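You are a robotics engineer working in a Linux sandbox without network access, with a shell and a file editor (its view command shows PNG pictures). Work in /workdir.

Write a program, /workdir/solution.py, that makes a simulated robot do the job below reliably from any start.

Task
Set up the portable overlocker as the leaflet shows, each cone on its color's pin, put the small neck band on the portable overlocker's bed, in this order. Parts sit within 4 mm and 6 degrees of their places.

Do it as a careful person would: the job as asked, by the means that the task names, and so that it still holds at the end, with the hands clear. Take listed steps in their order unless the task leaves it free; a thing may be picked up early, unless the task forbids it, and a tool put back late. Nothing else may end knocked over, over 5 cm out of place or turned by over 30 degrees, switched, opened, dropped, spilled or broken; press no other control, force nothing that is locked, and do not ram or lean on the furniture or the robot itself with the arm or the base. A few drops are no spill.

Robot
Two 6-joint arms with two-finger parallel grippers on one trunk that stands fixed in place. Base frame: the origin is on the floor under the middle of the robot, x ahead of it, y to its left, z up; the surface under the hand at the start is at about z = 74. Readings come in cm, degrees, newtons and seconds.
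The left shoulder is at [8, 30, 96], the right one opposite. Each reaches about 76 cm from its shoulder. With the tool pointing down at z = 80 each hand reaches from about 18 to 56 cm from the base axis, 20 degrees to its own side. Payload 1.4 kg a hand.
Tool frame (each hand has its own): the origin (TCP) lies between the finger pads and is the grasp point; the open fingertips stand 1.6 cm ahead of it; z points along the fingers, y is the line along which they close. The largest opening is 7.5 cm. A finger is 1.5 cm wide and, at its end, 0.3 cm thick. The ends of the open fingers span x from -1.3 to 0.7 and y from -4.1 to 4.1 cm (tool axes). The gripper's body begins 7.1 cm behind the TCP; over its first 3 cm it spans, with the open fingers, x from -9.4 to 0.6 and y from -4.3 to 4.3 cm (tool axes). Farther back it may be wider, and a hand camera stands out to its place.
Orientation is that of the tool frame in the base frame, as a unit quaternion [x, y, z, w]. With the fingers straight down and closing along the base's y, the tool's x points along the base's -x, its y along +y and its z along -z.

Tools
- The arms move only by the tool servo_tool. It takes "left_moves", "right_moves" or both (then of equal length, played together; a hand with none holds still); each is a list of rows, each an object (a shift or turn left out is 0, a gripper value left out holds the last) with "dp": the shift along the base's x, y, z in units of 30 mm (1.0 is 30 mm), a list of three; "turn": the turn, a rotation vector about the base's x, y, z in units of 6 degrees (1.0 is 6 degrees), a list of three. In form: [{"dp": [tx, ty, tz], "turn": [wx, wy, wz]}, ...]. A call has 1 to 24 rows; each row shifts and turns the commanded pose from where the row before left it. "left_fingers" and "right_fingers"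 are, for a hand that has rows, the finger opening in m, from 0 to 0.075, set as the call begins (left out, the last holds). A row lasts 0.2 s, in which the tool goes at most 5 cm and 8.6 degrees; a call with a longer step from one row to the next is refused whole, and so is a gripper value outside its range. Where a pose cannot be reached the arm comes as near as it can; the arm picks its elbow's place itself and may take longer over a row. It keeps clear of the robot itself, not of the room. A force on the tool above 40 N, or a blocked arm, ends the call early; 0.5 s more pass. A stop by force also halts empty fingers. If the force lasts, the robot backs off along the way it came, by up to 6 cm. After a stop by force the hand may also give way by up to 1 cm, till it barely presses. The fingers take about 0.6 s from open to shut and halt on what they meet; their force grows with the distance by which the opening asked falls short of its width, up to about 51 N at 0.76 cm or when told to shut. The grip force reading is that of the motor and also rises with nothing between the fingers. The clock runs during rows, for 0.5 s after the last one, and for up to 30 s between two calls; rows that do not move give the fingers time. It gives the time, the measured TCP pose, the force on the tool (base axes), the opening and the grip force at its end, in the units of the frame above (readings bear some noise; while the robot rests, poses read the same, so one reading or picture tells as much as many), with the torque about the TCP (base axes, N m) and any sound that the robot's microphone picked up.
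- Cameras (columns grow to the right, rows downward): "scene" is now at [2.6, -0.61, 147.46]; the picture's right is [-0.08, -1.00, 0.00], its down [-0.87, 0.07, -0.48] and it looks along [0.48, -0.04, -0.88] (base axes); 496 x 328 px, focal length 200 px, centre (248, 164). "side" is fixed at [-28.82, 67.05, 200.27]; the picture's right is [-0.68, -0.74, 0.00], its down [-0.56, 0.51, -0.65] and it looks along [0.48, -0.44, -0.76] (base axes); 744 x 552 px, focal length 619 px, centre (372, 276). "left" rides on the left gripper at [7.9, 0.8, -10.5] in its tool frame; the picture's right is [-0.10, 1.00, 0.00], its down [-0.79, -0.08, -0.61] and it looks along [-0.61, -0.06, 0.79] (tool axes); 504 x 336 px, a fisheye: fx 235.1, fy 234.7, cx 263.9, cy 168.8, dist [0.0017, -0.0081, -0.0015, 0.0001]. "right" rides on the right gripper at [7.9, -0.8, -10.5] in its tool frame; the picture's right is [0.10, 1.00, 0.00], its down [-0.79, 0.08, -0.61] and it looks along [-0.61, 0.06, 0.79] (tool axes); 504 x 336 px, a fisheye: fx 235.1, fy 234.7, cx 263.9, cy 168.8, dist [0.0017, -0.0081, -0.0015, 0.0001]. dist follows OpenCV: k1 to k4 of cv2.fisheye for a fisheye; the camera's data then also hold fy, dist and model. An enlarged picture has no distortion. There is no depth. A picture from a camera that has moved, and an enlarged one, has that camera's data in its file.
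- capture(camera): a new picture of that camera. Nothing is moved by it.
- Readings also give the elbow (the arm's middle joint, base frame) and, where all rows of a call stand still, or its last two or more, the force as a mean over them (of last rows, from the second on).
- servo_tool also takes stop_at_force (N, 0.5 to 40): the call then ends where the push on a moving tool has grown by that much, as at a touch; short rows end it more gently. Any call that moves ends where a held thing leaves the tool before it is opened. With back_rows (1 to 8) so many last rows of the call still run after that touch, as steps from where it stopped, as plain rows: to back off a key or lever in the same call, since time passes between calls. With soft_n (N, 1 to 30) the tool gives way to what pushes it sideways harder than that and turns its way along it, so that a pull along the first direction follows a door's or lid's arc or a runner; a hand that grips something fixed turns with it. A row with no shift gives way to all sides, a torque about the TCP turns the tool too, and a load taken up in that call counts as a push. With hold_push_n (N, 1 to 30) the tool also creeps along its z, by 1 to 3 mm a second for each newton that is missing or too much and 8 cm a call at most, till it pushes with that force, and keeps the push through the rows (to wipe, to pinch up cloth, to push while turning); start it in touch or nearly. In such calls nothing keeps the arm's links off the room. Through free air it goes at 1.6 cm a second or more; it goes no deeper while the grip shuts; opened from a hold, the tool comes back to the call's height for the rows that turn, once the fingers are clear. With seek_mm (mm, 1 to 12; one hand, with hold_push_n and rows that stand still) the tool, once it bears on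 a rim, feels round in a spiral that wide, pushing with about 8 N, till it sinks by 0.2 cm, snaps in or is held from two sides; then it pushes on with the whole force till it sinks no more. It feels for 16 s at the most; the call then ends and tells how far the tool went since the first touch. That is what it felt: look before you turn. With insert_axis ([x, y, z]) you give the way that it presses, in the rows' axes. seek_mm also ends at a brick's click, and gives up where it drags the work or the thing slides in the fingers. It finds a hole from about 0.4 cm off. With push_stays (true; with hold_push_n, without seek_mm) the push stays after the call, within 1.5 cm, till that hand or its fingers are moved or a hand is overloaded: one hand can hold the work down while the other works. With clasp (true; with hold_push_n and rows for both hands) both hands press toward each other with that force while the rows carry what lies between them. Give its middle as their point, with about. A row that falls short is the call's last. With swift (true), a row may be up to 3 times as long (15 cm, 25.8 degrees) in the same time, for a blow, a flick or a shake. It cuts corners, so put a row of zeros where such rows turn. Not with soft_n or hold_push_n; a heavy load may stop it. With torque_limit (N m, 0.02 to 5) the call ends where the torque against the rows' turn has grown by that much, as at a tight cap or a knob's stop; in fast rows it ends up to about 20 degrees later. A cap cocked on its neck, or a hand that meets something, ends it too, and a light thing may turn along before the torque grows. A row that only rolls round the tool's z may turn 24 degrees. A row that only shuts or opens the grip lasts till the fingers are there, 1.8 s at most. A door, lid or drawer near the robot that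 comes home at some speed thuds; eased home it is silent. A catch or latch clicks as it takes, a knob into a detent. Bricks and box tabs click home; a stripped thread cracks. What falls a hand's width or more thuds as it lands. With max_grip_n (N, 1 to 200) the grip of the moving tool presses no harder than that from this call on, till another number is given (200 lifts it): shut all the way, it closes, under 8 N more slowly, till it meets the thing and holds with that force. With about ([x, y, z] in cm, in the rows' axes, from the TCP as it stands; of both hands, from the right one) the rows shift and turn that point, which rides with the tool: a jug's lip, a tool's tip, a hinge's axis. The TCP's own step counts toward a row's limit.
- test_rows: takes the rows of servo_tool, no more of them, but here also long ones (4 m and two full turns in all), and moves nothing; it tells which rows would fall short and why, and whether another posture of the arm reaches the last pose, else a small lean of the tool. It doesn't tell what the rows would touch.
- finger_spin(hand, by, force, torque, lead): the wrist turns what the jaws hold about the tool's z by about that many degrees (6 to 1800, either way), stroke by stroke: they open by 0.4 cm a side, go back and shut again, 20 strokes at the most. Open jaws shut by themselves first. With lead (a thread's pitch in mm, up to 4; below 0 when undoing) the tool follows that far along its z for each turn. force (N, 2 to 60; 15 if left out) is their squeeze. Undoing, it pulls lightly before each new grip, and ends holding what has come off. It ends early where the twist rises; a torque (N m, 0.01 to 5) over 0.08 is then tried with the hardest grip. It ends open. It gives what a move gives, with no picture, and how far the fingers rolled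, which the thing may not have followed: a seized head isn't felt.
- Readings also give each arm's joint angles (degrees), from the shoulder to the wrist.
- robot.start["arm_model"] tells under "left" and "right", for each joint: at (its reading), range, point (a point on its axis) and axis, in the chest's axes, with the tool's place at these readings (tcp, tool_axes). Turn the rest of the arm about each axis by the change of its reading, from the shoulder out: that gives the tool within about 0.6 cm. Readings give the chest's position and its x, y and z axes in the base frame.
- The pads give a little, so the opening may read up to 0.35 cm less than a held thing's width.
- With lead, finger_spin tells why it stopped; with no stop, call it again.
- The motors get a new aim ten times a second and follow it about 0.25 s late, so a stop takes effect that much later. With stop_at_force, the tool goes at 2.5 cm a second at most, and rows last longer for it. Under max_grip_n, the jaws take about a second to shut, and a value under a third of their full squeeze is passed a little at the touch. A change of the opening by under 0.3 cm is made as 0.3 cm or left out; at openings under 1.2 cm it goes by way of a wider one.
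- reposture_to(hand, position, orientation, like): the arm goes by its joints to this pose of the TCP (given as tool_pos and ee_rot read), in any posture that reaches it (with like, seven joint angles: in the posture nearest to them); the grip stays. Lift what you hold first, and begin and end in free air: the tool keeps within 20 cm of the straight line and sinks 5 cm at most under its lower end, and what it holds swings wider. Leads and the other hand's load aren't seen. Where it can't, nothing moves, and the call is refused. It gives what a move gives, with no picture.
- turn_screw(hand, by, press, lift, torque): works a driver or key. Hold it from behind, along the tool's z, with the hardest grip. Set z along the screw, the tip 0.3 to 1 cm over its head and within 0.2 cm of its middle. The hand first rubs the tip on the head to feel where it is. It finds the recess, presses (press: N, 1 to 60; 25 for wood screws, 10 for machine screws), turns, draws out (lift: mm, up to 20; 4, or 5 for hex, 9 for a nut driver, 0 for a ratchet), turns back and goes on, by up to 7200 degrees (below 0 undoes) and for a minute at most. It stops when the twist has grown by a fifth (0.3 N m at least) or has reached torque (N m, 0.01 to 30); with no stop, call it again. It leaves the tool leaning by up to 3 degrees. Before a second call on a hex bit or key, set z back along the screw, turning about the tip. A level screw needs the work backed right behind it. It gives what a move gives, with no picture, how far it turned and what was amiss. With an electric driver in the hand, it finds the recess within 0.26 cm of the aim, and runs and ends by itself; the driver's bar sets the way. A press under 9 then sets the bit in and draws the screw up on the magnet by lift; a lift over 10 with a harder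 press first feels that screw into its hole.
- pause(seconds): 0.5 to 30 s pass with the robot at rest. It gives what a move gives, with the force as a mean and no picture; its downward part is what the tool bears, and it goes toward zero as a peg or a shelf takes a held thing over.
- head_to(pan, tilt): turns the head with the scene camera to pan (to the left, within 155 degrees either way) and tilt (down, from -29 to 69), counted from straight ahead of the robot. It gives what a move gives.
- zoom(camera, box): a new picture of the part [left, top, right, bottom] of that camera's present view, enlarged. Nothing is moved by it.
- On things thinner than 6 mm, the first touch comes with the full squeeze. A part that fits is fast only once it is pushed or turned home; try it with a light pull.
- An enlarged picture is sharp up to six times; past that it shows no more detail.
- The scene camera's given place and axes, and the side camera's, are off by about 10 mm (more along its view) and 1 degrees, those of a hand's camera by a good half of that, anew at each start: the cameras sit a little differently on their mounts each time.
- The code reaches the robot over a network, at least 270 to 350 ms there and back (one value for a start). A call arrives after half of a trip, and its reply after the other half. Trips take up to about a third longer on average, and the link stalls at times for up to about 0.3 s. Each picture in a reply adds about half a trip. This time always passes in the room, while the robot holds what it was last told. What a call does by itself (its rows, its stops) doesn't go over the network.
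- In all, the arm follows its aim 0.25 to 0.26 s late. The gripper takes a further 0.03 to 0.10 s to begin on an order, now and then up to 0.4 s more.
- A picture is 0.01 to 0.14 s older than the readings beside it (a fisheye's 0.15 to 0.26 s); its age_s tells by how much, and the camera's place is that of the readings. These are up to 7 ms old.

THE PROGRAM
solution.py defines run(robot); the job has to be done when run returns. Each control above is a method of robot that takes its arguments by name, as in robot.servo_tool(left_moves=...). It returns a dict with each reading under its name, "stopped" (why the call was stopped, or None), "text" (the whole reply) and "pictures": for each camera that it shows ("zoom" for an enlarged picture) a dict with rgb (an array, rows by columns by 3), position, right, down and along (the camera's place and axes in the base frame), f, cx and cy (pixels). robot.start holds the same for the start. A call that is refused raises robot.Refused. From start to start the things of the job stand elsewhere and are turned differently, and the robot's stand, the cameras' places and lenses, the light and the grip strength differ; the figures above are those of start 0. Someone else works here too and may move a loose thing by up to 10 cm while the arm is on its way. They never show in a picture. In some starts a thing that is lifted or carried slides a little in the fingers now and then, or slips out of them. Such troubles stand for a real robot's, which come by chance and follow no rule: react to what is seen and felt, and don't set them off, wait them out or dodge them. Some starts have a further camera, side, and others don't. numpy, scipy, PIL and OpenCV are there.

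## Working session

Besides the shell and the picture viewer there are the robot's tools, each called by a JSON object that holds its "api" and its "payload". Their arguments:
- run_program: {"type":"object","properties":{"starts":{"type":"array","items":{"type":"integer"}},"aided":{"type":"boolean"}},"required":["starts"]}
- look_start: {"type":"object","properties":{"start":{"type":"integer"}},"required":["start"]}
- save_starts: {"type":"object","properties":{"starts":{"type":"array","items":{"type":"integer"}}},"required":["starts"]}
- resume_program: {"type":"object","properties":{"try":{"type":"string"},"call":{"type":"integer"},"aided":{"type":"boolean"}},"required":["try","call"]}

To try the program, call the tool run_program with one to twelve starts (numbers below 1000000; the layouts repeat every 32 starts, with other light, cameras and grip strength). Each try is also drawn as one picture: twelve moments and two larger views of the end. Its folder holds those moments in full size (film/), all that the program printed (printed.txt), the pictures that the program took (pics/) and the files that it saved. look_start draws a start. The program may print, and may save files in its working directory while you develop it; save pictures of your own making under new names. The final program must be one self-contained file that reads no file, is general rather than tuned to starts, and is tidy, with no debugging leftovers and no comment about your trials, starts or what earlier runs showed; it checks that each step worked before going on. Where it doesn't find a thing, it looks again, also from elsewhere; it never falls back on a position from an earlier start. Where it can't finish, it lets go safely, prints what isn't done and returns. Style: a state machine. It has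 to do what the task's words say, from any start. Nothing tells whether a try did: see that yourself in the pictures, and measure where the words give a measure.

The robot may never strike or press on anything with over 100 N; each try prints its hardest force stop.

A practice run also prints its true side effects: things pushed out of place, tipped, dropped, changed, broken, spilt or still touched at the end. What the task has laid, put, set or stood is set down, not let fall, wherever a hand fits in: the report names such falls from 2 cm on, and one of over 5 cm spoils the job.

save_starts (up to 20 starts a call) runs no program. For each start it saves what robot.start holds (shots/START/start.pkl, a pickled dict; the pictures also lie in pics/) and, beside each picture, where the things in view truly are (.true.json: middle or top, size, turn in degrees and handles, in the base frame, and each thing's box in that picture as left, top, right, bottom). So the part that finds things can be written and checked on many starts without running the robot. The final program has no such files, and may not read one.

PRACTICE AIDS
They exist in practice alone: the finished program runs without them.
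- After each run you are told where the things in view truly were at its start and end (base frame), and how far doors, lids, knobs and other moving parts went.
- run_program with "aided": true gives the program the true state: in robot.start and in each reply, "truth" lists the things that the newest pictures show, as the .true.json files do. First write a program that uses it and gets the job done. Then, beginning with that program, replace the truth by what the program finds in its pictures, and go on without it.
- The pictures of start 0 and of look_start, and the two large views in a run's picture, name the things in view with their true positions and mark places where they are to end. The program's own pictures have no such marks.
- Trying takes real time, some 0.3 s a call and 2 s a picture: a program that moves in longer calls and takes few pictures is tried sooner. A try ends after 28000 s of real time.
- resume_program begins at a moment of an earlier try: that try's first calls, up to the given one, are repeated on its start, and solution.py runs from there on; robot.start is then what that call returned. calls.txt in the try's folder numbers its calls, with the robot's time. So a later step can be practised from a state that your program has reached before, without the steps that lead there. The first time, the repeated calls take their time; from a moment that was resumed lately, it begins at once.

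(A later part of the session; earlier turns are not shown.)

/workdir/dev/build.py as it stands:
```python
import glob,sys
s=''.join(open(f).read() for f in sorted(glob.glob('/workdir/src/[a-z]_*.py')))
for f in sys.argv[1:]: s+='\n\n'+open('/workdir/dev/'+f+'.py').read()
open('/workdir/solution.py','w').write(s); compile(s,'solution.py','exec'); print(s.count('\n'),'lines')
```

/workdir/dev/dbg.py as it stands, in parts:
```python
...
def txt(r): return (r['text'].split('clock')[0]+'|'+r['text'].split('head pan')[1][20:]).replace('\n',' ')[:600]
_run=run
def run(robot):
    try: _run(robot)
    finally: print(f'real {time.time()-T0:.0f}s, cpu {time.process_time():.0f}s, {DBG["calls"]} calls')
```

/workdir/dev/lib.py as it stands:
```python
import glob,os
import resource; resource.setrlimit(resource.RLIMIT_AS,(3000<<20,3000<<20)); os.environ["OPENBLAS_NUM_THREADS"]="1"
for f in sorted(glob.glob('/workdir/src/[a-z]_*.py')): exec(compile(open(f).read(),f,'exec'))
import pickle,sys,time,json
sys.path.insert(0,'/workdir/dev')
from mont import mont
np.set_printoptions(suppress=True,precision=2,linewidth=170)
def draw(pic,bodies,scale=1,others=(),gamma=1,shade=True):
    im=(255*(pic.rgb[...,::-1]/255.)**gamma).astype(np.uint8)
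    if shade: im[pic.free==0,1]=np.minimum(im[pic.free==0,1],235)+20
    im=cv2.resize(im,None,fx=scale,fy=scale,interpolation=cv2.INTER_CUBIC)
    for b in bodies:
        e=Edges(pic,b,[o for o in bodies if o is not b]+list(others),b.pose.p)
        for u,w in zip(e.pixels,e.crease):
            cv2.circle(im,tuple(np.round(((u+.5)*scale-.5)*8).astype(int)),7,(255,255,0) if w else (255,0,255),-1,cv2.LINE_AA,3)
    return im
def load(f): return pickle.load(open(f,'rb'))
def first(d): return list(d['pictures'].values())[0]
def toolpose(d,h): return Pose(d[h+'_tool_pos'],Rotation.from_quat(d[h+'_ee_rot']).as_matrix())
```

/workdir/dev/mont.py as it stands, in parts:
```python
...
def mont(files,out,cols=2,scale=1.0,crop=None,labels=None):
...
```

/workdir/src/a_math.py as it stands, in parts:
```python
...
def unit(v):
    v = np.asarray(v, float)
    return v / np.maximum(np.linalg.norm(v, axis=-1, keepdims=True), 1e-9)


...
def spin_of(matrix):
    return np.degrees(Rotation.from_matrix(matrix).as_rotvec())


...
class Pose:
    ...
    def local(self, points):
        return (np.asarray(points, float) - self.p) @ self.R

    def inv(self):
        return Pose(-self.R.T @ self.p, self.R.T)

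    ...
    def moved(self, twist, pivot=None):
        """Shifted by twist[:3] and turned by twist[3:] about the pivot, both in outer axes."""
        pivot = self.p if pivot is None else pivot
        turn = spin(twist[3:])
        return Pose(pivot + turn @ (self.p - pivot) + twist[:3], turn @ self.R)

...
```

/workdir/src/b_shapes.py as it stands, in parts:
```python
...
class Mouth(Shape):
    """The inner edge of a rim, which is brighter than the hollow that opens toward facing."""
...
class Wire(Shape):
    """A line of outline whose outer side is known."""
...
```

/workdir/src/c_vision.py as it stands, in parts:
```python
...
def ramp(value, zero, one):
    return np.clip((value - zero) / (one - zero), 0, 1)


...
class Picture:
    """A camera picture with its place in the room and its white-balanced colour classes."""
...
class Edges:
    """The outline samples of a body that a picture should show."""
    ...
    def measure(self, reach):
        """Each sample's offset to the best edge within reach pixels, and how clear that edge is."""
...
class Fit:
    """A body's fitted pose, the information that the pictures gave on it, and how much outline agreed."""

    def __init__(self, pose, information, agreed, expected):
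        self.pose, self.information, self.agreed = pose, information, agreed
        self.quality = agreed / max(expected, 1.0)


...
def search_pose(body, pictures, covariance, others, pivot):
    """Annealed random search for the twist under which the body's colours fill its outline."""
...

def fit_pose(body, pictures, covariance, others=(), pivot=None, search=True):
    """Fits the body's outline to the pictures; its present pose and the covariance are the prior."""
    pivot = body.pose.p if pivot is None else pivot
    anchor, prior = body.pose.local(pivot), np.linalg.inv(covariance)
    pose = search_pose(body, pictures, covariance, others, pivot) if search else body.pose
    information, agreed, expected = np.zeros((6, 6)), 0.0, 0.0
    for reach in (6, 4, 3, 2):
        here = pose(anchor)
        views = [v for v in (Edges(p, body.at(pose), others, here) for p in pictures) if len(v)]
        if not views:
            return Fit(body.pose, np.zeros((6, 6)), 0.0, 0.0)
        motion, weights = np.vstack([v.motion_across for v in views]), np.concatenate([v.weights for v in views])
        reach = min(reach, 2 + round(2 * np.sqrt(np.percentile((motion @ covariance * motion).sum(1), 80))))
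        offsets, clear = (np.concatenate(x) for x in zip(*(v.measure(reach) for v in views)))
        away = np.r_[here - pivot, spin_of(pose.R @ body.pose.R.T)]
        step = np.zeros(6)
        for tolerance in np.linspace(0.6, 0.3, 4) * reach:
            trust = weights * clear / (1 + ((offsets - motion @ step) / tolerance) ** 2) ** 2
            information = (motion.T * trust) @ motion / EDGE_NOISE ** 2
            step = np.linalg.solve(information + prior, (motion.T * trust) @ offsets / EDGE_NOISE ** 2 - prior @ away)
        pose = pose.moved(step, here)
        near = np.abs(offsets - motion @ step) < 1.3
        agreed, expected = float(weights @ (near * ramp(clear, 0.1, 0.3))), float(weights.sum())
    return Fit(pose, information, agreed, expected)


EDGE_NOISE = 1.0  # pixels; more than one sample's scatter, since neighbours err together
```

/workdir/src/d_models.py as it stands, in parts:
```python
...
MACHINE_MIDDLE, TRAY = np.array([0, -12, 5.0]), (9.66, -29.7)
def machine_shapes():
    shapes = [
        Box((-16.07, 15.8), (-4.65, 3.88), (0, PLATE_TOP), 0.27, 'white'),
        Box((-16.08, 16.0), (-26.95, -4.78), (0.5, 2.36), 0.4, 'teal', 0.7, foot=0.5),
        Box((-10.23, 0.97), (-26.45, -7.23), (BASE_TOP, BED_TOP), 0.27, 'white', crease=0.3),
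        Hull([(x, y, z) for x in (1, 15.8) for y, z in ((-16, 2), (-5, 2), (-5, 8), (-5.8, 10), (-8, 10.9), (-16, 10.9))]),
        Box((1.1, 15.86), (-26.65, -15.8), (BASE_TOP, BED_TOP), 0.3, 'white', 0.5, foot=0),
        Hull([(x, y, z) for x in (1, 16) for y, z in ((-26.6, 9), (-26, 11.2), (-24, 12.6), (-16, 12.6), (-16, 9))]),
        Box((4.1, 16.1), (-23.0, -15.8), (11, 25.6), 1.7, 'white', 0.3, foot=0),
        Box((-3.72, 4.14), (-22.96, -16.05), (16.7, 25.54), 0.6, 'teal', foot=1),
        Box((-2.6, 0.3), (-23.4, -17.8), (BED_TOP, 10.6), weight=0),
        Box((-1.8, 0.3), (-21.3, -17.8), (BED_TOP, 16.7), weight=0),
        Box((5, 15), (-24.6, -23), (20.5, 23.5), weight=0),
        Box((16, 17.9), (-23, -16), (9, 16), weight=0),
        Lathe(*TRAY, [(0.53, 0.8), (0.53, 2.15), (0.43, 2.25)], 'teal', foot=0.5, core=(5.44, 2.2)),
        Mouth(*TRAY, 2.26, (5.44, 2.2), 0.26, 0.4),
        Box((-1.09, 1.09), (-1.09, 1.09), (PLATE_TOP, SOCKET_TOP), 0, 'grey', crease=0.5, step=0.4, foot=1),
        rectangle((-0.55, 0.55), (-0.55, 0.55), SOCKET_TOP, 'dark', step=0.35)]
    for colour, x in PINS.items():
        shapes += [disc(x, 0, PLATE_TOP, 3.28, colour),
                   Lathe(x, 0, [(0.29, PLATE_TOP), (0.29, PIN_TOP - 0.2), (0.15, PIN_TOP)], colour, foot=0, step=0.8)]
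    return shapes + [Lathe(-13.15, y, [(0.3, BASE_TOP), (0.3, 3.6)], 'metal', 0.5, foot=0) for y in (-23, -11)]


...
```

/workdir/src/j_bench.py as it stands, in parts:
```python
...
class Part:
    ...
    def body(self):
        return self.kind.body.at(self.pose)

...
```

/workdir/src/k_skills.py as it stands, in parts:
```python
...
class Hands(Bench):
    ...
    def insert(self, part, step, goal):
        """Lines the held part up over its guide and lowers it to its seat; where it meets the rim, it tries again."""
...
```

```bash
cd /workdir && sed -n 17,62p runs/017_start0/log.txt | grep -v STOPPED | cut -c1-150; ls runs/017_start0/*catcher0.jpg | head -8
```

```text
[35|73|37] learn left q0.86 n424 [-0.05 -0.01 -0.01  0.03 -0.07 -0.1 ]
[36|77|39] == PLAN bed extension 2.4 right w5.5 [ 50.14 -27.5   74.49] 0.2(t20 h4) 2.2(t20 h90) final  
[36|77|39] == APPROACH bed extension
[39|84|42] learn right q0.59 n80 [-0.19 -0.83  0.05 -0.6  -0.51 -0.02]
[39|84|42] refit bed extension q0.84 at [  8.12 -40.5    0.7 ] t0.7 y4.9 d0.65/0.7 err [-0.14 -0.59 -0.05] true tilt 0 yaw -86.0
[39|84|42] == GRASP bed extension
[42|87|43] refit bed extension q0.77 at [  8.15 -40.59   0.86] t0.4 y4.5 d0.18/0.8 err [-0.14 -0.72  0.11] true tilt 0 yaw -86.0
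[45|92|45] grip 5.45 of 5.5
[47|94|47] refit bed extension q0.86 at [  8.12 -40.47   3.48] t0.7 y4.5 d0.14/0.9 err [-0.1  -0.71  0.23] true tilt 1 yaw -85.0
[47|94|47] == CARRY bed extension
[51|108|55] refit bed extension q0.98 at [-13.36 -16.61   6.02] t0.8 y90.7 d0.15/0.3 err [-0.23 -0.25 -0.03] true tilt 1 yaw 1.0
[51|108|55] == SEAT bed extension
[55|112|57] refit bed extension q0.91 at [-13.15 -16.83   4.35] t0.2 y89.8 d0.06/0.3 err [-0.14 -0.03  0.  ] true tilt 1 yaw 0.0
[59|116|60] refit bed extension q0.89 at [-13.13 -17.     4.15] t0.3 y90.1 d0.10/0.5 err [-0.14  0.11  0.  ] true tilt 1 yaw 0.0
[60|118|61] lower F5 h 1.23 [-0.06  0.17] [-1.3 -0.5 -0.3]
[62|122|62] == CHECK bed extension
[63|122|63] refit bed extension q0.95 at [-13.15 -16.72   1.93] t0.5 y90.0 d0.37/0.7 err [-0.08  0.27 -0.22] true tilt 0 yaw 0.0
[71|127|68] survey M [41.5  12.58 74.  ] 0.1 lost [] heaps 3
[71|127|72] == PLAN trim catcher 2.0 right w0.25 [ 50.86 -35.77  74.43] 0.3(t50 h4) 1.0(t50 h0) final  
[71|127|72] == APPROACH trim catcher
[75|144|76] learn right q0.47 n50 [-0.05 -0.02 -0.12 -0.43 -0.03 -0.04]
[75|144|76] refit trim catcher q0.56 at [  9.57 -48.84   0.63] t0.5 y5.1 d0.58/0.6 err [ 0.67 -0.73 -0.17] true tilt 0 yaw 4.0
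[75|144|76] == GRASP trim catcher
[79|148|78] learn right q0.42 n30 [0. 0. 0. 0. 0. 0.]
[79|148|78] refit trim catcher q0.51 at [  9.54 -48.74   0.83] t0.4 y4.8 d0.23/0.4 err [ 0.63 -0.62  0.03] true tilt 0 yaw 4.0
[83|155|80] grip 0.23 of 0.25
[85|157|82] refit trim catcher q0.63 at [  9.3  -48.7    3.82] t0.9 y3.6 d0.31/1.6 err [ 0.37 -0.69  0.22] true tilt 1 yaw 5.0
[85|157|82] == CARRY trim catcher
[87|160|84] learn right q0.22 n17 [0. 0. 0. 0. 0. 0.]
[87|160|84] refit trim catcher q0.83 at [  9.65 -29.6    4.55] t0.3 y0.3 d0.15/0.3 err [ 0.44 -0.4   0.15] true tilt 1 yaw 2.0
[87|160|84] == SEAT trim catcher
[91|163|86] learn right q0.24 n16 [0. 0. 0. 0. 0. 0.]
[91|163|86] refit trim catcher q0.87 at [  9.61 -29.71   2.9 ] t0.2 y0.1 d0.04/0.1 err [ 0.4  -0.41  0.2 ] true tilt 1 yaw 1.0
[92|166|87] lower F5 h 1.24 [0.48 0.05] [ 1.8  1.5 -1. ]
[94|167|88] refit trim catcher q0.89 at [  9.85 -29.73   2.77] t0.5 y-0.1 d0.08/0.3 err [ 0.33 -0.54  0.17] true tilt 1 yaw 1.0
[98|170|90] learn right q0.22 n15 [0. 0. 0. 0. 0. 0.]
[98|170|90] refit trim catcher q0.89 at [  9.65 -29.72   2.98] t0.3 y0.2 d0.05/0.2 err [ 0.36 -0.41  0.28] true tilt 1 yaw 1.0
[99|173|91] lower F5 h 1.23 [0.41 0.07] [ 2.1  0.3 -0.6]
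[101|174|93] refit trim catcher q0.85 at [  9.9  -29.59   2.77] t0.8 y0.1 d0.07/0.2 err [ 0.27 -0.4   0.27] true tilt 1 yaw 1.0
[105|177|95] refit trim catcher q0.86 at [  9.65 -29.86   2.93] t0.2 y0.2 d0.02/0.1 err [ 0.35 -0.46  0.23] true tilt 1 yaw 1.0
[106|180|96] lower F5 h 1.17 [0.3  0.19] [-1.3 -0.4  1.3]
[108|181|98] refit trim catcher q0.88 at [  9.93 -29.78   2.72] t0.8 y0.1 d0.04/0.1 err [ 0.31 -0.49  0.22] true tilt 1 yaw 1.0
runs/017_start0/o0075_catcher0.jpg
runs/017_start0/o0079_catcher0.jpg
runs/017_start0/o0085_catcher0.jpg
runs/017_start0/o0087_catcher0.jpg
runs/017_start0/o0091_catcher0.jpg
runs/017_start0/o0094_catcher0.jpg
runs/017_start0/o0098_catcher0.jpg
runs/017_start0/o0101_catcher0.jpg
```

```bash
cd /workdir && python - <<'E'
import cv2,numpy as np
a=cv2.imread('runs/017_start0/o0039_extension0.jpg')[:,560:]; b=cv2.imread('runs/017_start0/o0091_catcher0.jpg')[:,440:]
cv2.imwrite('tmp/a.jpg',cv2.resize(np.hstack([a,b]),None,fx=1.5,fy=1.5,interpolation=cv2.INTER_CUBIC),[1,88])
E
```

```text
(no output)
```

View /workdir/tmp/a.jpg

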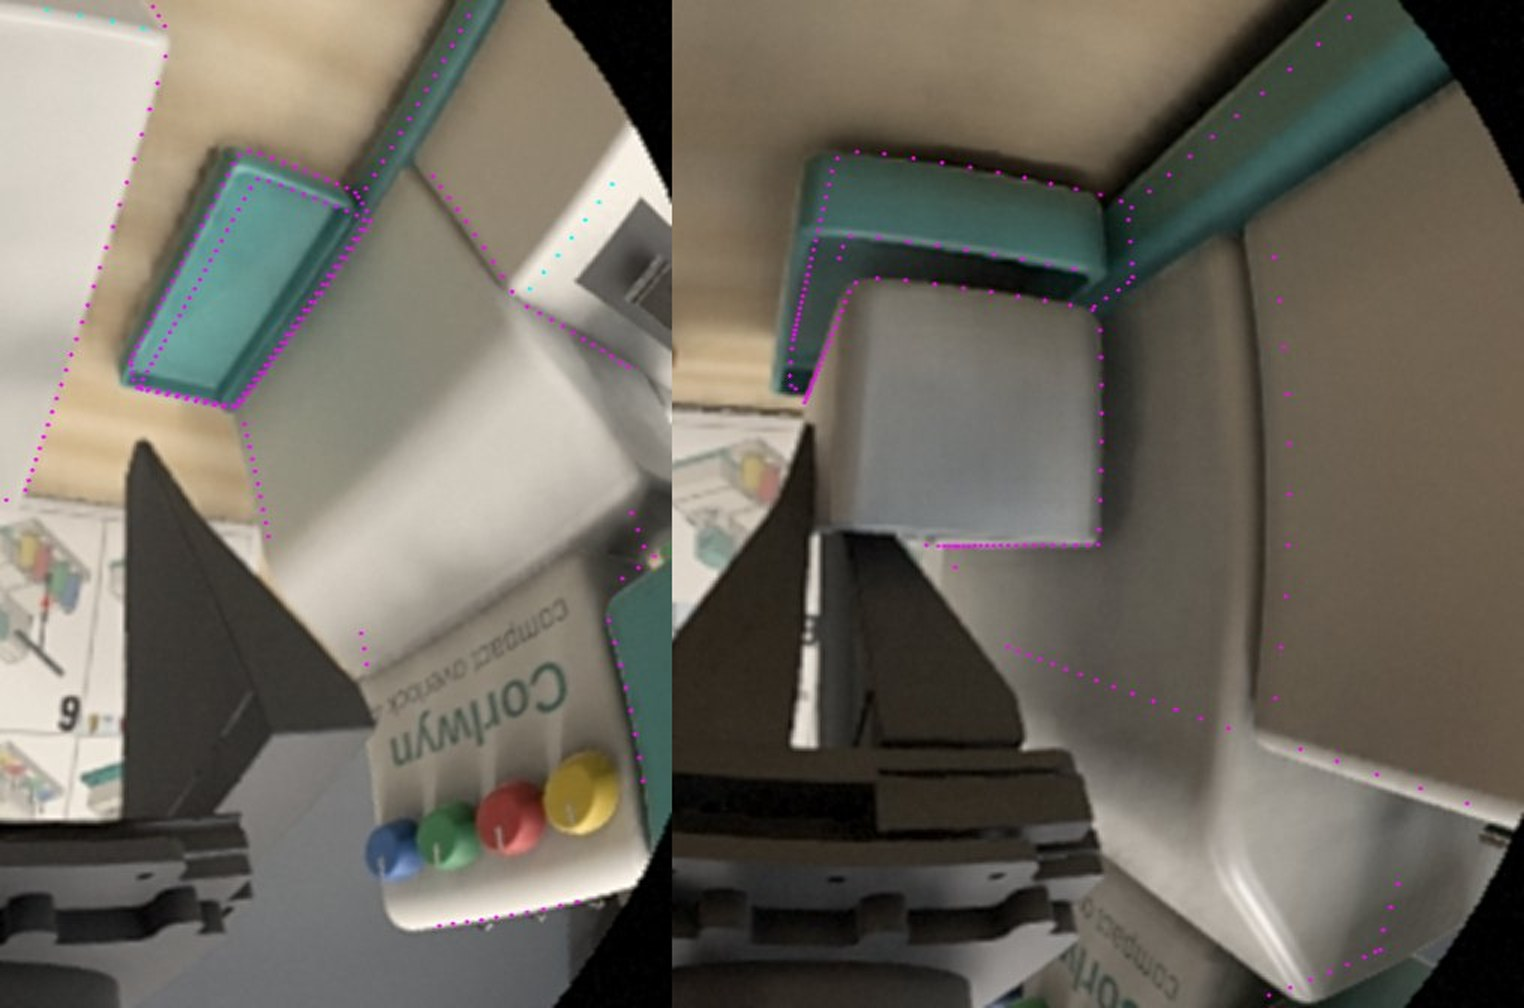

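```bash
cd /workdir && df -h . | tail -1 && python - <<'E'
s=open('dev/dbg.py').read()
s=s.replace("_run=run\n","""FITS=[]; _fit=fit_pose
def fit_pose(body,pictures,covariance,others=(),pivot=None,search=True):
    pics=[(int(p.rgb.sum()),p.pose,p.white,list(p.blockers)) for p in pictures]
    f=_fit(body,pictures,covariance,others,pivot,search)
    if pictures[0].rgb.shape[1]<600: FITS.append(dict(call=DBG['calls'],pics=pics,body=body,cov=covariance,others=list(others),pivot=pivot,search=search,fit=f,truth=DBG['truth']))
    return f
def dump():
    import sys,types
    m=types.ModuleType(__name__); m.__dict__.update(globals()); sys.modules[__name__]=m
    pickle.dump(FITS,open('fits.pkl','wb'))
_run=run
""")
s=s.replace("finally: print(f'real","finally: dump(); print(f'real")
s+="SETBACKS_A_STEP=int(2)\n"
open('dev/dbg.py','w').write(s)
s=open('src/c_vision.py').read()
old=s[s.index("def fit_pose("):s.index("EDGE_NOISE = 1.0")]
new='''def refined(body, pose, pictures, covariance, others, pivot):
    """The fit to the nearest edges, starting from this pose."""
    anchor, prior = body.pose.local(pivot), np.linalg.inv(covariance)
    for reach in (6, 4, 3, 2):
        here = pose(anchor)
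        views = [v for v in (Edges(p, body.at(pose), others, here) for p in pictures) if len(v)]
        if not views:
            return Fit(body.pose, np.zeros((6, 6)), 0.0, 0.0, 0.0)
        motion, weights = np.vstack([v.motion_across for v in views]), np.concatenate([v.weights for v in views])
        reach = min(reach, 2 + round(2 * np.sqrt(np.percentile((motion @ covariance * motion).sum(1), 80))))
        offsets, clear = (np.concatenate(x) for x in zip(*(v.measure(reach) for v in views)))
        away = np.r_[here - pivot, spin_of(pose.R @ body.pose.R.T)]
        step = np.zeros(6)
        for tolerance in np.linspace(0.6, 0.3, 4) * reach:
            trust = weights * clear / (1 + ((offsets - motion @ step) / tolerance) ** 2) ** 2
            information = (motion.T * trust) @ motion / EDGE_NOISE ** 2
            step = np.linalg.solve(information + prior, (motion.T * trust) @ offsets / EDGE_NOISE ** 2 - prior @ away)
        pose = pose.moved(step, here)
    agreed = weights @ ((np.abs(offsets - motion @ step) < 1.3) * ramp(clear, 0.1, 0.3))
    return Fit(pose, information, agreed, weights.sum(), (away + step) @ prior @ (away + step))


def fit_pose(body, pictures, covariance, others=(), pivot=None, search=True):
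    """Fits the body's outline to the pictures; its present pose and the covariance are the prior."""
    pivot = body.pose.p if pivot is None else pivot
    starts = [body.pose, search_pose(body, pictures, covariance, others, pivot)] if search else [body.pose]
    return max((refined(body, pose, pictures, covariance, others, pivot) for pose in starts), key=lambda fit: fit.merit)


'''
s=s.replace(old,new)
s=s.replace('''    def __init__(self, pose, information, agreed, expected):
        self.pose, self.information, self.agreed = pose, information, agreed
        self.quality = agreed / max(expected, 1.0)
''','''    def __init__(self, pose, information, agreed, expected, surprise):
        self.pose, self.information, self.agreed = pose, information, agreed
        self.quality = agreed / max(expected, 1.0)
        self.merit = self.quality - 0.004 * surprise
''')
open('src/c_vision.py','w').write(s)
s=open('src/d_models.py').read()
s=s.replace("""        Mouth(*TRAY, 2.26, (5.44, 2.2), 0.26, 0.4),
""","""        Mouth(*TRAY, 2.26, (5.44, 2.2), 0.26, 0.4),
        Wire([(-9.9, -26.5, 2.35), (0.7, -26.5, 2.35)], unit(Z + 0.6 * Y), 'teal', step=0.7),
        Wire([(1.4, -26.7, 2.35), (15.5, -26.7, 2.35)], unit(Z + 0.6 * Y), 'teal', step=0.7),
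""")
open('src/d_models.py','w').write(s)
E
cat > dev/replay.py <<'E'
exec(open('/workdir/dev/lib.py').read())
class U(pickle.Unpickler):
    def find_class(self,m,n): return globals()[n] if n in globals() and not m.startswith(('numpy','scipy','builtins','copyreg')) else super().find_class(m,n)
class Run:
    def __init__(s,d):
        s.d=glob.glob(f'/workdir/runs/{d}*')[0]; s.fits=U(open(s.d+'/fits.pkl','rb')).load(); s.files={}
        for f in glob.glob(s.d+'/pics/*.png'):
            if 'scene' not in f and 'side' not in f: s.files[int(cv2.imread(f).sum())]=f
    def pics(s,r):
        out=[]
        for key,pose,white,bl in r['pics']:
            f=s.files[key]; d=json.load(open(f[:-3]+'json')); d['rgb']=cv2.imread(f)[...,::-1].copy()
            p=Picture(d,white); p.pose=pose; p.blockers=bl; out.append(p)
        return out
    def at(s,call): return [r for r in s.fits if r['call']==call]
def is_machine(r): return len(r['body'].shapes)>20
E
python dev/build.py dbg
```

```text
/dev/vda        252G  2.5G   79G   3% /
2281 lines
```

{"api": "run_program", "payload": {"starts": [0], "aided": true}}

```text
start 0: the program ran to its end; ended at 579 s after 382 calls; force stops 0; side effects: ps green is still touched; picture: runs/018_start0/film.png
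truly, at the start (base frame, cm): cone holder middle [27.5, 32.8, 76.5], turned 90.0 degrees; thread cone middle [51.5, 24.0, 80.4], turned 90.0 degrees; cone holder middle [27.5, 24.2, 76.5], turned 90.0 degrees; thread cone middle [42.5, 33.0, 80.4], turned 90.0 degrees; cone holder middle [25.2, 41.8, 75.7], turned 60.0 degrees; thread cone middle [56.0, 32.2, 80.4], turned -167.0 degrees; cone holder middle [34.5, 24.2, 76.5], turned 90.0 degrees; thread cone middle [42.5, 24.0, 80.4], turned 90.0 degrees; thread tree middle [52.1, -41.1, 89.0], turned 4.0 degrees; bed extension middle [51.0, -26.2, 78.4], turned -86.0 degrees; trim catcher middle [51.6, -34.4, 76.8], turned 4.0 degrees; small neck band middle [31.5, -29.3, 74.2], its own corners [[28.0, -37.2, 74.1], [34.6, -37.3, 74.1], [34.9, -37.2, 74.2], [28.3, -37.2, 74.3]], 55% lying open; portable overlocker's bed top [31.7, -3.3, 83.5], turned 0.0 degrees; cone board middle [40.0, 28.5, 75.1], turned -90.0 degrees; fittings board middle [51.5, -33.4, 76.0], turned -86.0 degrees; grey cardigan middle [54.5, 50.9, 76.8], its own corners (two of the hem, then the upper outer ends) [[55.3, 58.3, 74.3], [61.5, 43.0, 74.3], [54.4, 45.4, 74.5], [48.8, 51.1, 74.2]], the middle of its top edge [60.3, 53.6, 74.2], 16% lying open
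truly, at the end (base frame, cm): cone holder middle [37.5, 13.7, 79.2], turned 75.0 degrees; thread cone middle [51.5, 24.0, 80.4], turned 90.0 degrees; cone holder middle [47.9, 13.7, 79.2], turned 133.0 degrees; thread cone middle [42.5, 33.0, 80.4], turned 90.0 degrees; cone holder middle [30.5, 13.6, 79.2], turned 15.0 degrees; thread cone middle [48.2, 14.1, 93.0], turned 168.0 degrees; cone holder middle [55.0, 13.7, 79.2], turned 74.0 degrees; thread cone middle [55.1, 13.5, 83.5], turned 81.0 degrees; thread tree middle [52.2, -41.6, 89.0], turned 7.0 degrees; bed extension middle [29.7, -3.2, 79.8], turned 0.0 degrees; trim catcher middle [52.4, -16.0, 77.2], turned 1.0 degrees; small neck band middle [31.5, -29.3, 74.2], its own corners [[28.0, -37.2, 74.1], [34.6, -37.3, 74.1], [34.9, -37.2, 74.2], [28.3, -37.2, 74.3]], 55% lying open; portable overlocker's bed top [31.7, -3.3, 83.5], turned 0.0 degrees; portable overlocker middle [43.5, -0.5, 86.7], turned 0.0 degrees; cone board middle [40.0, 28.5, 75.1], turned -90.0 degrees; grey cardigan middle [54.5, 50.9, 76.8], its own corners (two of the hem, then the upper outer ends) [[55.3, 58.3, 74.3], [61.5, 43.0, 74.3], [54.4, 45.4, 74.5], [48.8, 51.1, 74.2]], the middle of its top edge [60.3, 53.6, 74.2], 16% lying open
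setback: the cone holder is not in the hand as it was
setback: the grasp missed the cone holder
setback: the grasp missed the cone holder
setback: the green cone is not in the hand as it was
setback: the green cone is not in the hand as it was
setback: the green cone is not in the hand as it was
not done: green cone, red cone, yellow cone, thread tree, neck band
real 326s, cpu 48s, 382 calls
```

```bash
cd /workdir && sed -n '18,$p' runs/018_start0/log.txt | grep -v -e STOPPED -e '== [AGC]' -e '== SEAT' | sed -e 's/true tilt/T/; s/cone holder/holder/; s/  */ /g' | cut -c1-135
```

```text
[36|77|41] == PLAN bed extension 2.4 right w5.5 [ 50.14 -27.39 74.55] 0.2(t20 h4) 2.2(t20 h90) final 
[39|84|43] learn right q0.53 n88 [-0.07 -0.39 0. -0.32 -0.14 -0.1 ]
[39|84|43] refit bed extension q0.85 at [ 8.16 -40.05 0.66] t0.9 y4.9 d0.36/0.8 err [-0.08 -0.14 -0.09] T 0 yaw -86.0
[41|86|44] learn right q0.39 n51 [ 0. -0.01 0.01 -0.02 0.04 -0.04]
[41|86|44] refit bed extension q0.72 at [ 8.23 -40.11 0.86] t0.2 y4.4 d0.22/0.9 err [-0.06 -0.22 0.11] T 0 yaw -86.0
[43|90|45] grip 5.45 of 5.5
[45|92|47] learn right q0.46 n63 [-0.08 -0. -0.04 -0.04 0.08 0.01]
[45|92|47] refit bed extension q0.81 at [ 8.16 -40.04 3.79] t0.3 y4.5 d0.23/0.5 err [-0.04 -0.16 0.24] T 0 yaw -85.0
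[49|106|54] refit bed extension q0.93 at [-13.27 -16.53 6.03] t0.9 y90.6 d0.21/0.2 err [-0.14 -0.08 -0.02] T 1 yaw 1.0
[52|109|56] refit bed extension q0.87 at [-13.11 -16.9 4.23] t0.3 y89.9 d0.11/0.4 err [-0.13 0.11 -0.02] T 1 yaw 0.0
[56|112|58] refit bed extension q0.88 at [-13.1 -16.99 4.32] t0.4 y90.0 d0.10/0.3 err [-0.12 0.12 -0.03] T 1 yaw 0.0
[57|114|59] lower F5 h 1.95 [-0.19 0.22] [-0.6 -0.5 -2.7]
[58|116|60] lower F8 h 1.39 [-0.16 0.15] [-1.1 -0.6 0.1]
[61|120|61] refit bed extension q0.98 at [-13.11 -16.73 1.93] t1.2 y90.3 d0.52/1.4 err [-0.1 0.09 -0.22] T 0 yaw 0.0
[69|125|66] survey M [41.54 12.67 74. ] 0.1 lost [] heaps 3
[69|125|70] == PLAN trim catcher 3.2 right w0.25 [ 50.89 -35.66 74.43] 1.6(t50 h5) 1.0(t50 h0) final 
[73|142|74] refit trim catcher q0.62 at [ 9.38 -48.5 0.59] t1.0 y3.5 d0.26/1.8 err [ 0.45 -0.38 -0.21] T 0 yaw 4.0
[75|144|75] refit trim catcher q0.62 at [ 9.3 -48.3 0.61] t0.7 y3.1 d0.22/0.8 err [ 0.39 -0.18 -0.19] T 0 yaw 4.0
[77|149|76] grip 0.23 of 0.25
[79|150|78] learn right q0.43 n32 [0. 0. 0. 0. 0. 0.]
[79|150|78] refit trim catcher q0.54 at [ 9.17 -48.26 3.45] t0.8 y2.4 d0.23/1.0 err [ 0.25 -0.15 -0.05] T 0 yaw 3.0
[81|153|79] learn right q0.45 n44 [ 0.16 0.18 0.06 0.1 -0.14 -0.03]
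[81|153|79] refit trim catcher q0.78 at [ 9.56 -29.46 4.61] t0.5 y0.5 d0.08/0.4 err [0.38 0.14 0.11] T 1 yaw 1.0
[85|157|82] learn right q0.34 n28 [0. 0. 0. 0. 0. 0.]
[85|157|82] refit trim catcher q0.70 at [ 9.69 -29.79 2.88] t0.1 y0.0 d0.05/0.2 err [0.39 0.01 0.08] T 1 yaw 1.0
[89|161|83] learn right q0.31 n26 [0. 0. 0. 0. 0. 0.]
[89|161|83] refit trim catcher q0.73 at [ 9.7 -29.69 2.98] t0.2 y0.1 d0.06/0.2 err [0.4 0.11 0.18] T 1 yaw 1.0
[90|163|84] lower F5 h 1.13 [0.16 0.02] [ 0.7 0.1 -2.1]
[92|164|85] learn right q0.29 n23 [0. 0. 0. 0. 0. 0.]
[92|164|85] refit trim catcher q0.69 at [ 9.68 -29.75 2.66] t0.3 y-0.0 d0.03/0.2 err [0.28 0.06 0.16] T 1 yaw 1.0
[93|166|86] lower F5 h 1.08 [0.14 0.03] [ 1.2 0.1 -2.4]
[95|167|87] learn right q0.32 n26 [0. 0. 0. 0. 0. 0.]
[95|167|87] refit trim catcher q0.77 at [ 9.8 -29.66 2.84] t0.3 y0.1 d0.02/0.1 err [0.29 0.03 0.14] T 0 yaw 1.0
[99|171|89] learn right q0.29 n25 [0. 0. 0. 0. 0. 0.]
[99|171|89] refit trim catcher q0.72 at [ 9.62 -29.92 2.93] t0.3 y0.2 d0.01/0.1 err [ 0.33 -0.03 0.13] T 1 yaw 1.0
[103|174|91] learn right q0.33 n28 [0. 0. 0. 0. 0. 0.]
[103|174|91] refit trim catcher q0.74 at [ 9.76 -29.83 3. ] t0.2 y0.2 d0.02/0.1 err [0.26 0.08 0.1 ] T 1 yaw 1.0
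[104|177|92] lower F5 h 1.18 [ 0.45 -0.02] [ 1.9 1.4 -2. ]
[106|178|93] learn right q0.27 n21 [0. 0. 0. 0. 0. 0.]
[106|178|93] refit trim catcher q0.71 at [ 9.7 -29.92 2.54] t0.7 y0.4 d0.03/0.6 err [ 0.32 -0.01 0.14] T 1 yaw 1.0
[110|181|95] learn right q0.36 n30 [0. 0. 0. 0. 0. 0.]
[110|181|95] refit trim catcher q0.78 at [ 9.71 -29.45 3.04] t0.6 y0.0 d0.03/0.4 err [0.19 0.06 0.04] T 0 yaw 1.0
[111|183|96] lower F5 h 1.19 [0.28 0.08] [-0.4 -0.2 -2.1]
[113|184|97] learn right q0.32 n24 [0. 0. 0. 0. 0. 0.]
[113|184|97] refit trim catcher q0.75 at [ 9.81 -29.61 2.63] t0.6 y-0.3 d0.03/0.1 err [ 0.29 -0.11 0.13] T 1 yaw 1.0
[117|188|99] learn right q0.27 n23 [0. 0. 0. 0. 0. 0.]
[117|188|99] refit trim catcher q0.69 at [ 9.46 -29.78 2.99] t0.2 y0.2 d0.02/0.1 err [0.27 0.01 0.09] T 1 yaw 1.0
[118|190|100] lower F5 h 1.13 [0.19 0.11] [ 2.7 -0.6 -2. ]
[120|191|101] learn right q0.28 n23 [0. 0. 0. 0. 0. 0.]
[120|191|101] refit trim catcher q0.68 at [ 9.55 -29.68 2.72] t0.4 y0.3 d0.02/0.4 err [0.26 0.12 0.12] T 1 yaw 1.0
[124|195|102] learn right q0.34 n27 [0. 0. 0. 0. 0. 0.]
[124|195|102] refit trim catcher q0.64 at [ 9.74 -29.83 2.86] t0.0 y0.1 d0.04/0.1 err [ 0.25 -0.13 0.06] T 1 yaw 1.0
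[128|198|105] learn right q0.31 n26 [0. 0. 0. 0. 0. 0.]
[128|198|105] refit trim catcher q0.66 at [ 9.81 -29.64 2.95] t0.3 y0.1 d0.07/0.2 err [0.22 0.17 0.05] T 0 yaw 1.0
[129|201|106] lower F5 h 0.12 [ 0.08 -0.02] [-0.1 0.2 0.8]
[132|205|108] learn right q0.48 n44 [ 0.06 -0.11 -0.01 -0.04 -0.04 0.08]
[132|205|108] refit trim catcher q0.84 at [ 9.94 -29.79 1.17] t0.2 y0.4 d0.08/0.5 err [ 0.24 -0.08 -0.03] T 0 yaw 1.0
[140|210|113] survey M [41.54 12.67 74. ] 0.1 lost [] heaps 3
[140|210|113] == PLAN holder 1.3 left w3.4 [33.65 23.43 74.19] 0.5(t22 h8) 0.8(t20 h-20) final 
[143|222|117] learn left q0.84 n238 [-0.33 0.07 -0.12 -0.16 0.16 -0.01]
[143|222|117] refit holder q0.77 at [-8.06 10.59 0.6 ] t2.2 y-4.9 d0.49/4.0 err [ 0.2 0.07 -0.2 ] T 0 yaw 90.0
[147|226|118] refit holder q0.56 at [-8.13 10.56 0.67] t2.0 y-4.9 d0.10/0.2 err [ 0.13 0.04 -0.14] T 0 yaw 90.0
[149|231|120] grip 3.3 of 3.4
[151|233|122] refit holder q0.42 at [-8.41 10.47 3.65] t2.0 y-5.1 d0.09/0.3 err [ 0.04 -0.05 -0.05] T 0 yaw 89.0
[151|233|122] refit holder q0.45 at [-8.48 10.45 3.74] t1.4 y-5.1 d0.11/1.5 err [-0.04 -0.03 0.04] T 0 yaw 89.0
[151|233|122] !! SETBACK the holder is not in the hand as it was
[151|233|122] == RECOVER holder
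[160|240|128] survey M [41.54 12.67 74. ] 0.1 lost [] heaps 3
[160|240|128] == PLAN holder 1.0 left w3.4 [ 31.74 28.92 130.93] None 1.0(t19 h-5) final 
[162|250|132] refit holder q0.56 at [12.01 0.46 13.03] t0.9 y-20.3 d0.04/0.3 err [-0.07 0.04 0.03] T 1 yaw 74.0
[166|253|134] refit holder q0.49 at [12.31 -0.09 11.61] t0.4 y-20.1 d0.03/0.0 err [-0. 0.02 0.01] T 2 yaw 74.0
[170|257|136] refit holder q0.54 at [12.09 -0.08 11.54] t0.3 y-20.1 d0.03/0.2 err [0. 0.01 0.04] T 1 yaw 74.0
[174|261|138] refit holder q0.52 at [12.16 -0.09 11.69] t0.2 y-20.1 d0.04/0.1 err [-0.04 0.01 -0.01] T 2 yaw 74.0
[178|264|140] refit holder q0.53 at [12.03 -0.03 11.33] t0.3 y-20.0 d0.06/0.1 err [-0.06 0.07 -0.07] T 1 yaw 74.0
[179|267|141] lower F5 h 6.15 [-0.1 0.01] [-0.6 -0.3 -1.4]
[180|271|143] lower F8 h 0.09 [-0.04 -0.01] [-0.3 0.5 1.6]
[183|275|145] refit holder q0.76 at [12.18 -0.05 3.5 ] t0.1 y-19.9 d0.10/0.1 err [-0.02 -0.06 0. ] T 0 yaw 74.0
[191|280|149] survey M [41.54 12.67 74. ] 0.1 lost [] heaps 3
[191|280|150] == PLAN holder 1.2 left w3.4 [26.58 23.4 74.06] 0.4(t1 h29) 0.7(t0 h0) final 
[194|292|153] refit holder q0.63 at [-14.89 10.53 0.19] t1.0 y-0.0 d0.27/1.7 err [ 0.3 0.06 -0.61] T 0 yaw 90.0
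[196|294|154] refit holder q0.64 at [-14.87 10.53 0.27] t1.5 y-0.0 d0.08/0.5 err [ 0.32 0.07 -0.54] T 0 yaw 90.0
[198|298|156] grip 4.51 of 3.4
[198|298|156] !! SETBACK the grasp missed the holder
[198|298|156] == RECOVER holder
[208|307|163] survey M [41.54 12.67 74. ] 0.1 lost [] heaps 3
[208|307|164] == PLAN holder 1.0 left w3.4 [26.61 23.29 74.19] 0.4(t10 h-35) 0.6(t10 h-10) final 
[211|319|168] refit holder q0.81 at [-14.79 10.14 0.32] t1.1 y-0.0 d0.54/1.3 err [ 0.29 -0.24 -0.48] T 0 yaw 92.0
[213|321|169] refit holder q0.59 at [-14.76 10.11 0.35] t1.0 y-0.0 d0.05/0.1 err [ 0.32 -0.27 -0.45] T 0 yaw 92.0
[215|326|170] grip 3.26 of 3.4
[217|327|172] refit holder q0.46 at [-14.81 10.06 3.21] t0.5 y-0.1 d0.05/0.7 err [ 0.39 -0.33 -0.39] T 0 yaw 104.0
[219|332|175] refit holder q0.65 at [ 4.98 0.05 13.1 ] t0.5 y29.8 d0.04/0.4 err [ 0.49 -0.06 -0.4 ] T 1 yaw 134.0
[223|336|178] refit holder q0.58 at [ 5.3 -0.07 11.65] t0.2 y29.8 d0.01/0.2 err [ 0.5 -0.07 -0.35] T 0 yaw 134.0
[227|339|181] refit holder q0.59 at [ 5.16 -0.02 11.78] t0.4 y29.9 d0.04/0.3 err [ 0.47 -0.02 -0.42] T 0 yaw 134.0
[228|342|182] lower F5 h 7.09 [-0.25 0.03] [-5. 1.9 -0.1]
[230|343|184] refit holder q0.78 at [ 4.79 0.11 11.45] t1.8 y29.7 d0.23/2.4 err [ 0.34 0. -0.35] T 7 yaw 134.0
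[234|347|187] refit holder q0.83 at [ 4.95 0.07 11.63] t1.2 y29.5 d0.15/1.6 err [ 0.22 -0.04 -0.27] T 5 yaw 133.0
[237|349|189] refit holder q0.77 at [ 5.2 -0.13 11.85] t0.9 y29.6 d0.10/0.9 err [ 0.17 0.07 -0.15] T 4 yaw 133.0
[239|351|191] refit holder q0.80 at [ 5.15 -0.06 11.77] t0.6 y29.6 d0.03/0.3 err [ 0.14 0.04 -0.13] T 3 yaw 134.0
[240|354|192] lower F5 h 6.14 [0.03 0.01] [-2.1 0.8 -1.2]
[241|357|194] lower F8 h 0.04 [0.05 0.07] [-1.5 0.5 0.7]
[244|361|196] refit holder q0.62 at [5.2 0.01 3.52] t0.3 y29.5 d0.08/0.2 err [0. 0.02 0.02] T 0 yaw 133.0
[252|366|202] survey M [41.54 12.67 74. ] 0.1 lost [] heaps 3
[252|366|203] == PLAN holder 1.0 left w3.4 [26.58 32.22 74.01] 0.5(t1 h57) 0.5(t0 h0) final 
[255|378|206] refit holder q0.75 at [-15.05 19.37 0.28] t0.4 y0.0 d0.37/1.2 err [ 0.16 0.25 -0.52] T 0 yaw 90.0
[257|380|207] refit holder q0.77 at [-15.08 19.37 0.36] t0.4 y0.0 d0.09/0.1 err [ 0.13 0.26 -0.44] T 0 yaw 90.0
[259|384|209] grip 4.5 of 3.4
[259|384|209] !! SETBACK the grasp missed the holder
[259|384|209] == RECOVER holder
[269|393|216] survey M [41.54 12.67 74. ] 0.1 lost [] heaps 3
[269|393|217] == PLAN holder 0.7 left w3.4 [26.49 32.02 74.3 ] 0.2(t1 h60) 0.5(t0 h0) final 
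[272|405|220] refit holder q0.70 at [-14.97 19.18 0.39] t0.6 y0.0 d0.22/0.1 err [ 0.22 0.16 -0.41] T 0 yaw 86.0
[275|408|221] refit holder q0.68 at [-14.93 19.18 0.45] t0.7 y0.0 d0.07/0.1 err [ 0.27 0.16 -0.35] T 0 yaw 86.0
[277|414|223] grip 3.29 of 3.4
[279|416|224] refit holder q0.82 at [-14.89 19.16 3.33] t0.8 y0.0 d0.02/0.6 err [ 0.22 0.14 -0.37] T 0 yaw 86.0
[281|420|227] refit holder q0.80 at [-5.34 0.2 13.37] t1.7 y-10.2 d0.28/2.0 err [ 0.11 0. -0.23] T 0 yaw 75.0
[285|424|229] refit holder q0.77 at [-5.19 -0.01 11.75] t0.1 y-9.9 d0.07/0.3 err [ 0.11 -0.01 -0.15] T 2 yaw 76.0
[286|430|231] lower F5 h -0.17 [-0.03 -0.02] [-0.6 1.5 0.6]
[289|434|233] refit holder q0.58 at [-5.15 -0.02 3.52] t0.3 y-10.1 d0.21/0.2 err [ 0.06 -0.02 0.02] T 0 yaw 75.0
[297|439|238] survey M [41.54 12.67 74. ] 0.1 lost [] heaps 3
[297|439|239] == PLAN holder 0.7 left w3.4 [23.7 40.41 74.6 ] 0.2(t1 h-143) 0.5(t0 h0) final 
[300|451|243] refit holder q0.77 at [-17.75 28.11 0.39] t0.9 y5.0 d0.39/0.3 err [-0.22 0.02 0.39] T 0 yaw 60.0
[302|453|244] refit holder q0.72 at [-17.73 28.14 0.28] t0.6 y5.0 d0.11/0.4 err [-0.21 0.05 0.28] T 0 yaw 60.0
[304|459|245] grip 3.27 of 3.4
[306|460|247] refit holder q0.84 at [-17.62 28.33 2.91] t0.9 y5.1 d0.19/0.4 err [-0.2 0.15 0.11] T 0 yaw 61.0
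[308|465|250] refit holder q0.81 at [-12.17 0.26 13.15] t0.2 y-40.2 d0.11/0.4 err [ 0.02 -0.04 -0.05] T 1 yaw 15.0
[310|467|252] refit holder q0.76 at [-12.2 0.02 11.65] t0.7 y-39.8 d0.07/0.5 err [ 0.12 0.01 -0.15] T 1 yaw 16.0
[311|473|255] lower F5 h -0.15 [ 0.03 -0. ] [0.1 0.4 0.9]
[314|476|258] refit holder q0.59 at [-12.19 -0.05 3.54] t0.7 y-39.9 d0.19/0.9 err [0.02 0.07 0.04] T 0 yaw 15.0
[322|482|265] survey M [41.54 12.67 74. ] 0.1 lost [] heaps 3
[322|482|265] == PLAN blue cone 0.3 left w4.5 [41.3 22.91 74.84] 0.2(t29 h-11) 0.2(t30 h-20) final 
[325|492|269] refit blue cone q0.75 at [-0.12 10.33 0.74] t0.8 y-0.0 d0.17/0.5 err [-0.04 0.03 -0.01] T 0 yaw 90.0
[328|496|271] refit blue cone q0.70 at [-0.13 10.35 0.76] t0.7 y-0.0 d0.03/0.2 err [-0.07 0.05 0.01] T 0 yaw 90.0
[331|502|274] grip 4.46 of 4.5
[333|504|276] refit blue cone q0.55 at [-0.4 10.55 3.59] t1.0 y-0.1 d0.10/0.0 err [-0.01 0.03 0.04] T 0 yaw 90.0
[335|508|280] refit blue cone q0.52 at [12.04 0.29 12.92] t0.9 y-9.7 d0.10/0.4 err [-0.08 0.04 0.07] T 0 yaw 81.0
[337|510|282] refit blue cone q0.49 at [12.22 0.1 11.62] t0.4 y-9.9 d0.10/0.3 err [-0.07 0.07 0.07] T 1 yaw 81.0
[338|515|285] lower F5 h -0.03 [ 0.09 -0.01] [-0.1 0.1 -0.3]
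[341|519|287] refit blue cone q0.75 at [12.38 -0.14 3.88] t0.2 y-9.9 d0.16/0.4 err [0.01 0.06 0.03] T 0 yaw 81.0
[349|524|293] survey M [41.54 12.67 74. ] 0.1 lost [] heaps 3
[349|524|293] == PLAN green cone 0.3 left w4.5 [54.93 31.31 74.43] 0.2(t19 h4) 0.2(t20 h-20) final 
[352|534|296] refit green cone q0.70 at [13.17 18.54 0.76] t0.6 y5.0 d0.43/0.5 err [-0.08 0.04 0.01] T 0 yaw -167.0
[354|536|298] refit green cone q0.54 at [13.18 18.6 0.77] t0.5 y5.0 d0.06/0.2 err [-0.08 0.11 0.02] T 0 yaw -167.0
[356|541|299] grip 4.49 of 4.5
[358|543|301] refit green cone q0.55 at [13.05 18.61 3.35] t0.7 y5.0 d0.10/1.6 err [-0.11 0.01 0.1 ] T 1 yaw -168.0
[360|548|304] refit green cone q0.40 at [ 4.94 0.28 13.26] t0.7 y-19.9 d0.07/0.2 err [-0.12 0.04 0.01] T 2 yaw 167.0
[360|548|304] refit green cone q0.41 at [ 4.91 0.31 13.31] t0.4 y-19.9 d0.06/0.3 err [-0.17 0.08 0.06] T 2 yaw 167.0
[360|548|304] !! SETBACK the green cone is not in the hand as it was
[360|548|304] == RECOVER green cone
[369|555|312] survey M [41.54 12.67 74. ] 0.1 lost [] heaps 3
[369|555|312] == PLAN green cone 0.2 left w4.5 [ 36.69 29.1 126.9 ] None 0.2(t19 h-19) final 
[371|563|315] refit green cone q0.37 at [ 5.19 0.25 13.32] t0.8 y-19.7 d0.12/0.4 err [-0.19 0.07 -0.04] T 1 yaw 168.0
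[371|563|315] refit green cone q0.38 at [ 5.19 0.25 13.34] t1.0 y-19.7 d0.02/0.2 err [-0.21 0.08 -0.02] T 1 yaw 168.0
[371|563|315] !! SETBACK the green cone is not in the hand as it was
[371|563|315] == RECOVER green cone
[380|570|322] survey M [41.54 12.67 74. ] 0.1 lost [] heaps 3
[380|570|322] == PLAN green cone 0.2 left w4.5 [ 36.16 28.89 126.53] None 0.2(t18 h-19) final 
[382|578|326] refit green cone q0.35 at [ 5.33 0.53 13.51] t0.9 y-19.5 d0.27/1.5 err [-0.1 0.08 0.16] T 2 yaw 168.0
[382|578|326] refit green cone q0.40 at [ 5.32 0.55 13.75] t2.8 y-19.5 d0.24/3.7 err [-0.43 0.27 0.39] T 2 yaw 168.0
[382|578|326] !! SETBACK the green cone is not in the hand as it was
```

```bash
cd /workdir && python - <<'E'
import cv2,numpy as np,sys
sys.path.insert(0,'dev'); from mont import mont
d='runs/018_start0/o0'
mont([d+n+'.jpg' for n in ('194_holder0','196_holder0','219_holder0','151_holder0','302_holder0','360_cone0')],'tmp/a.jpg',3,1.3,(300,60,760,460))
E
```

```text
(no output)
```

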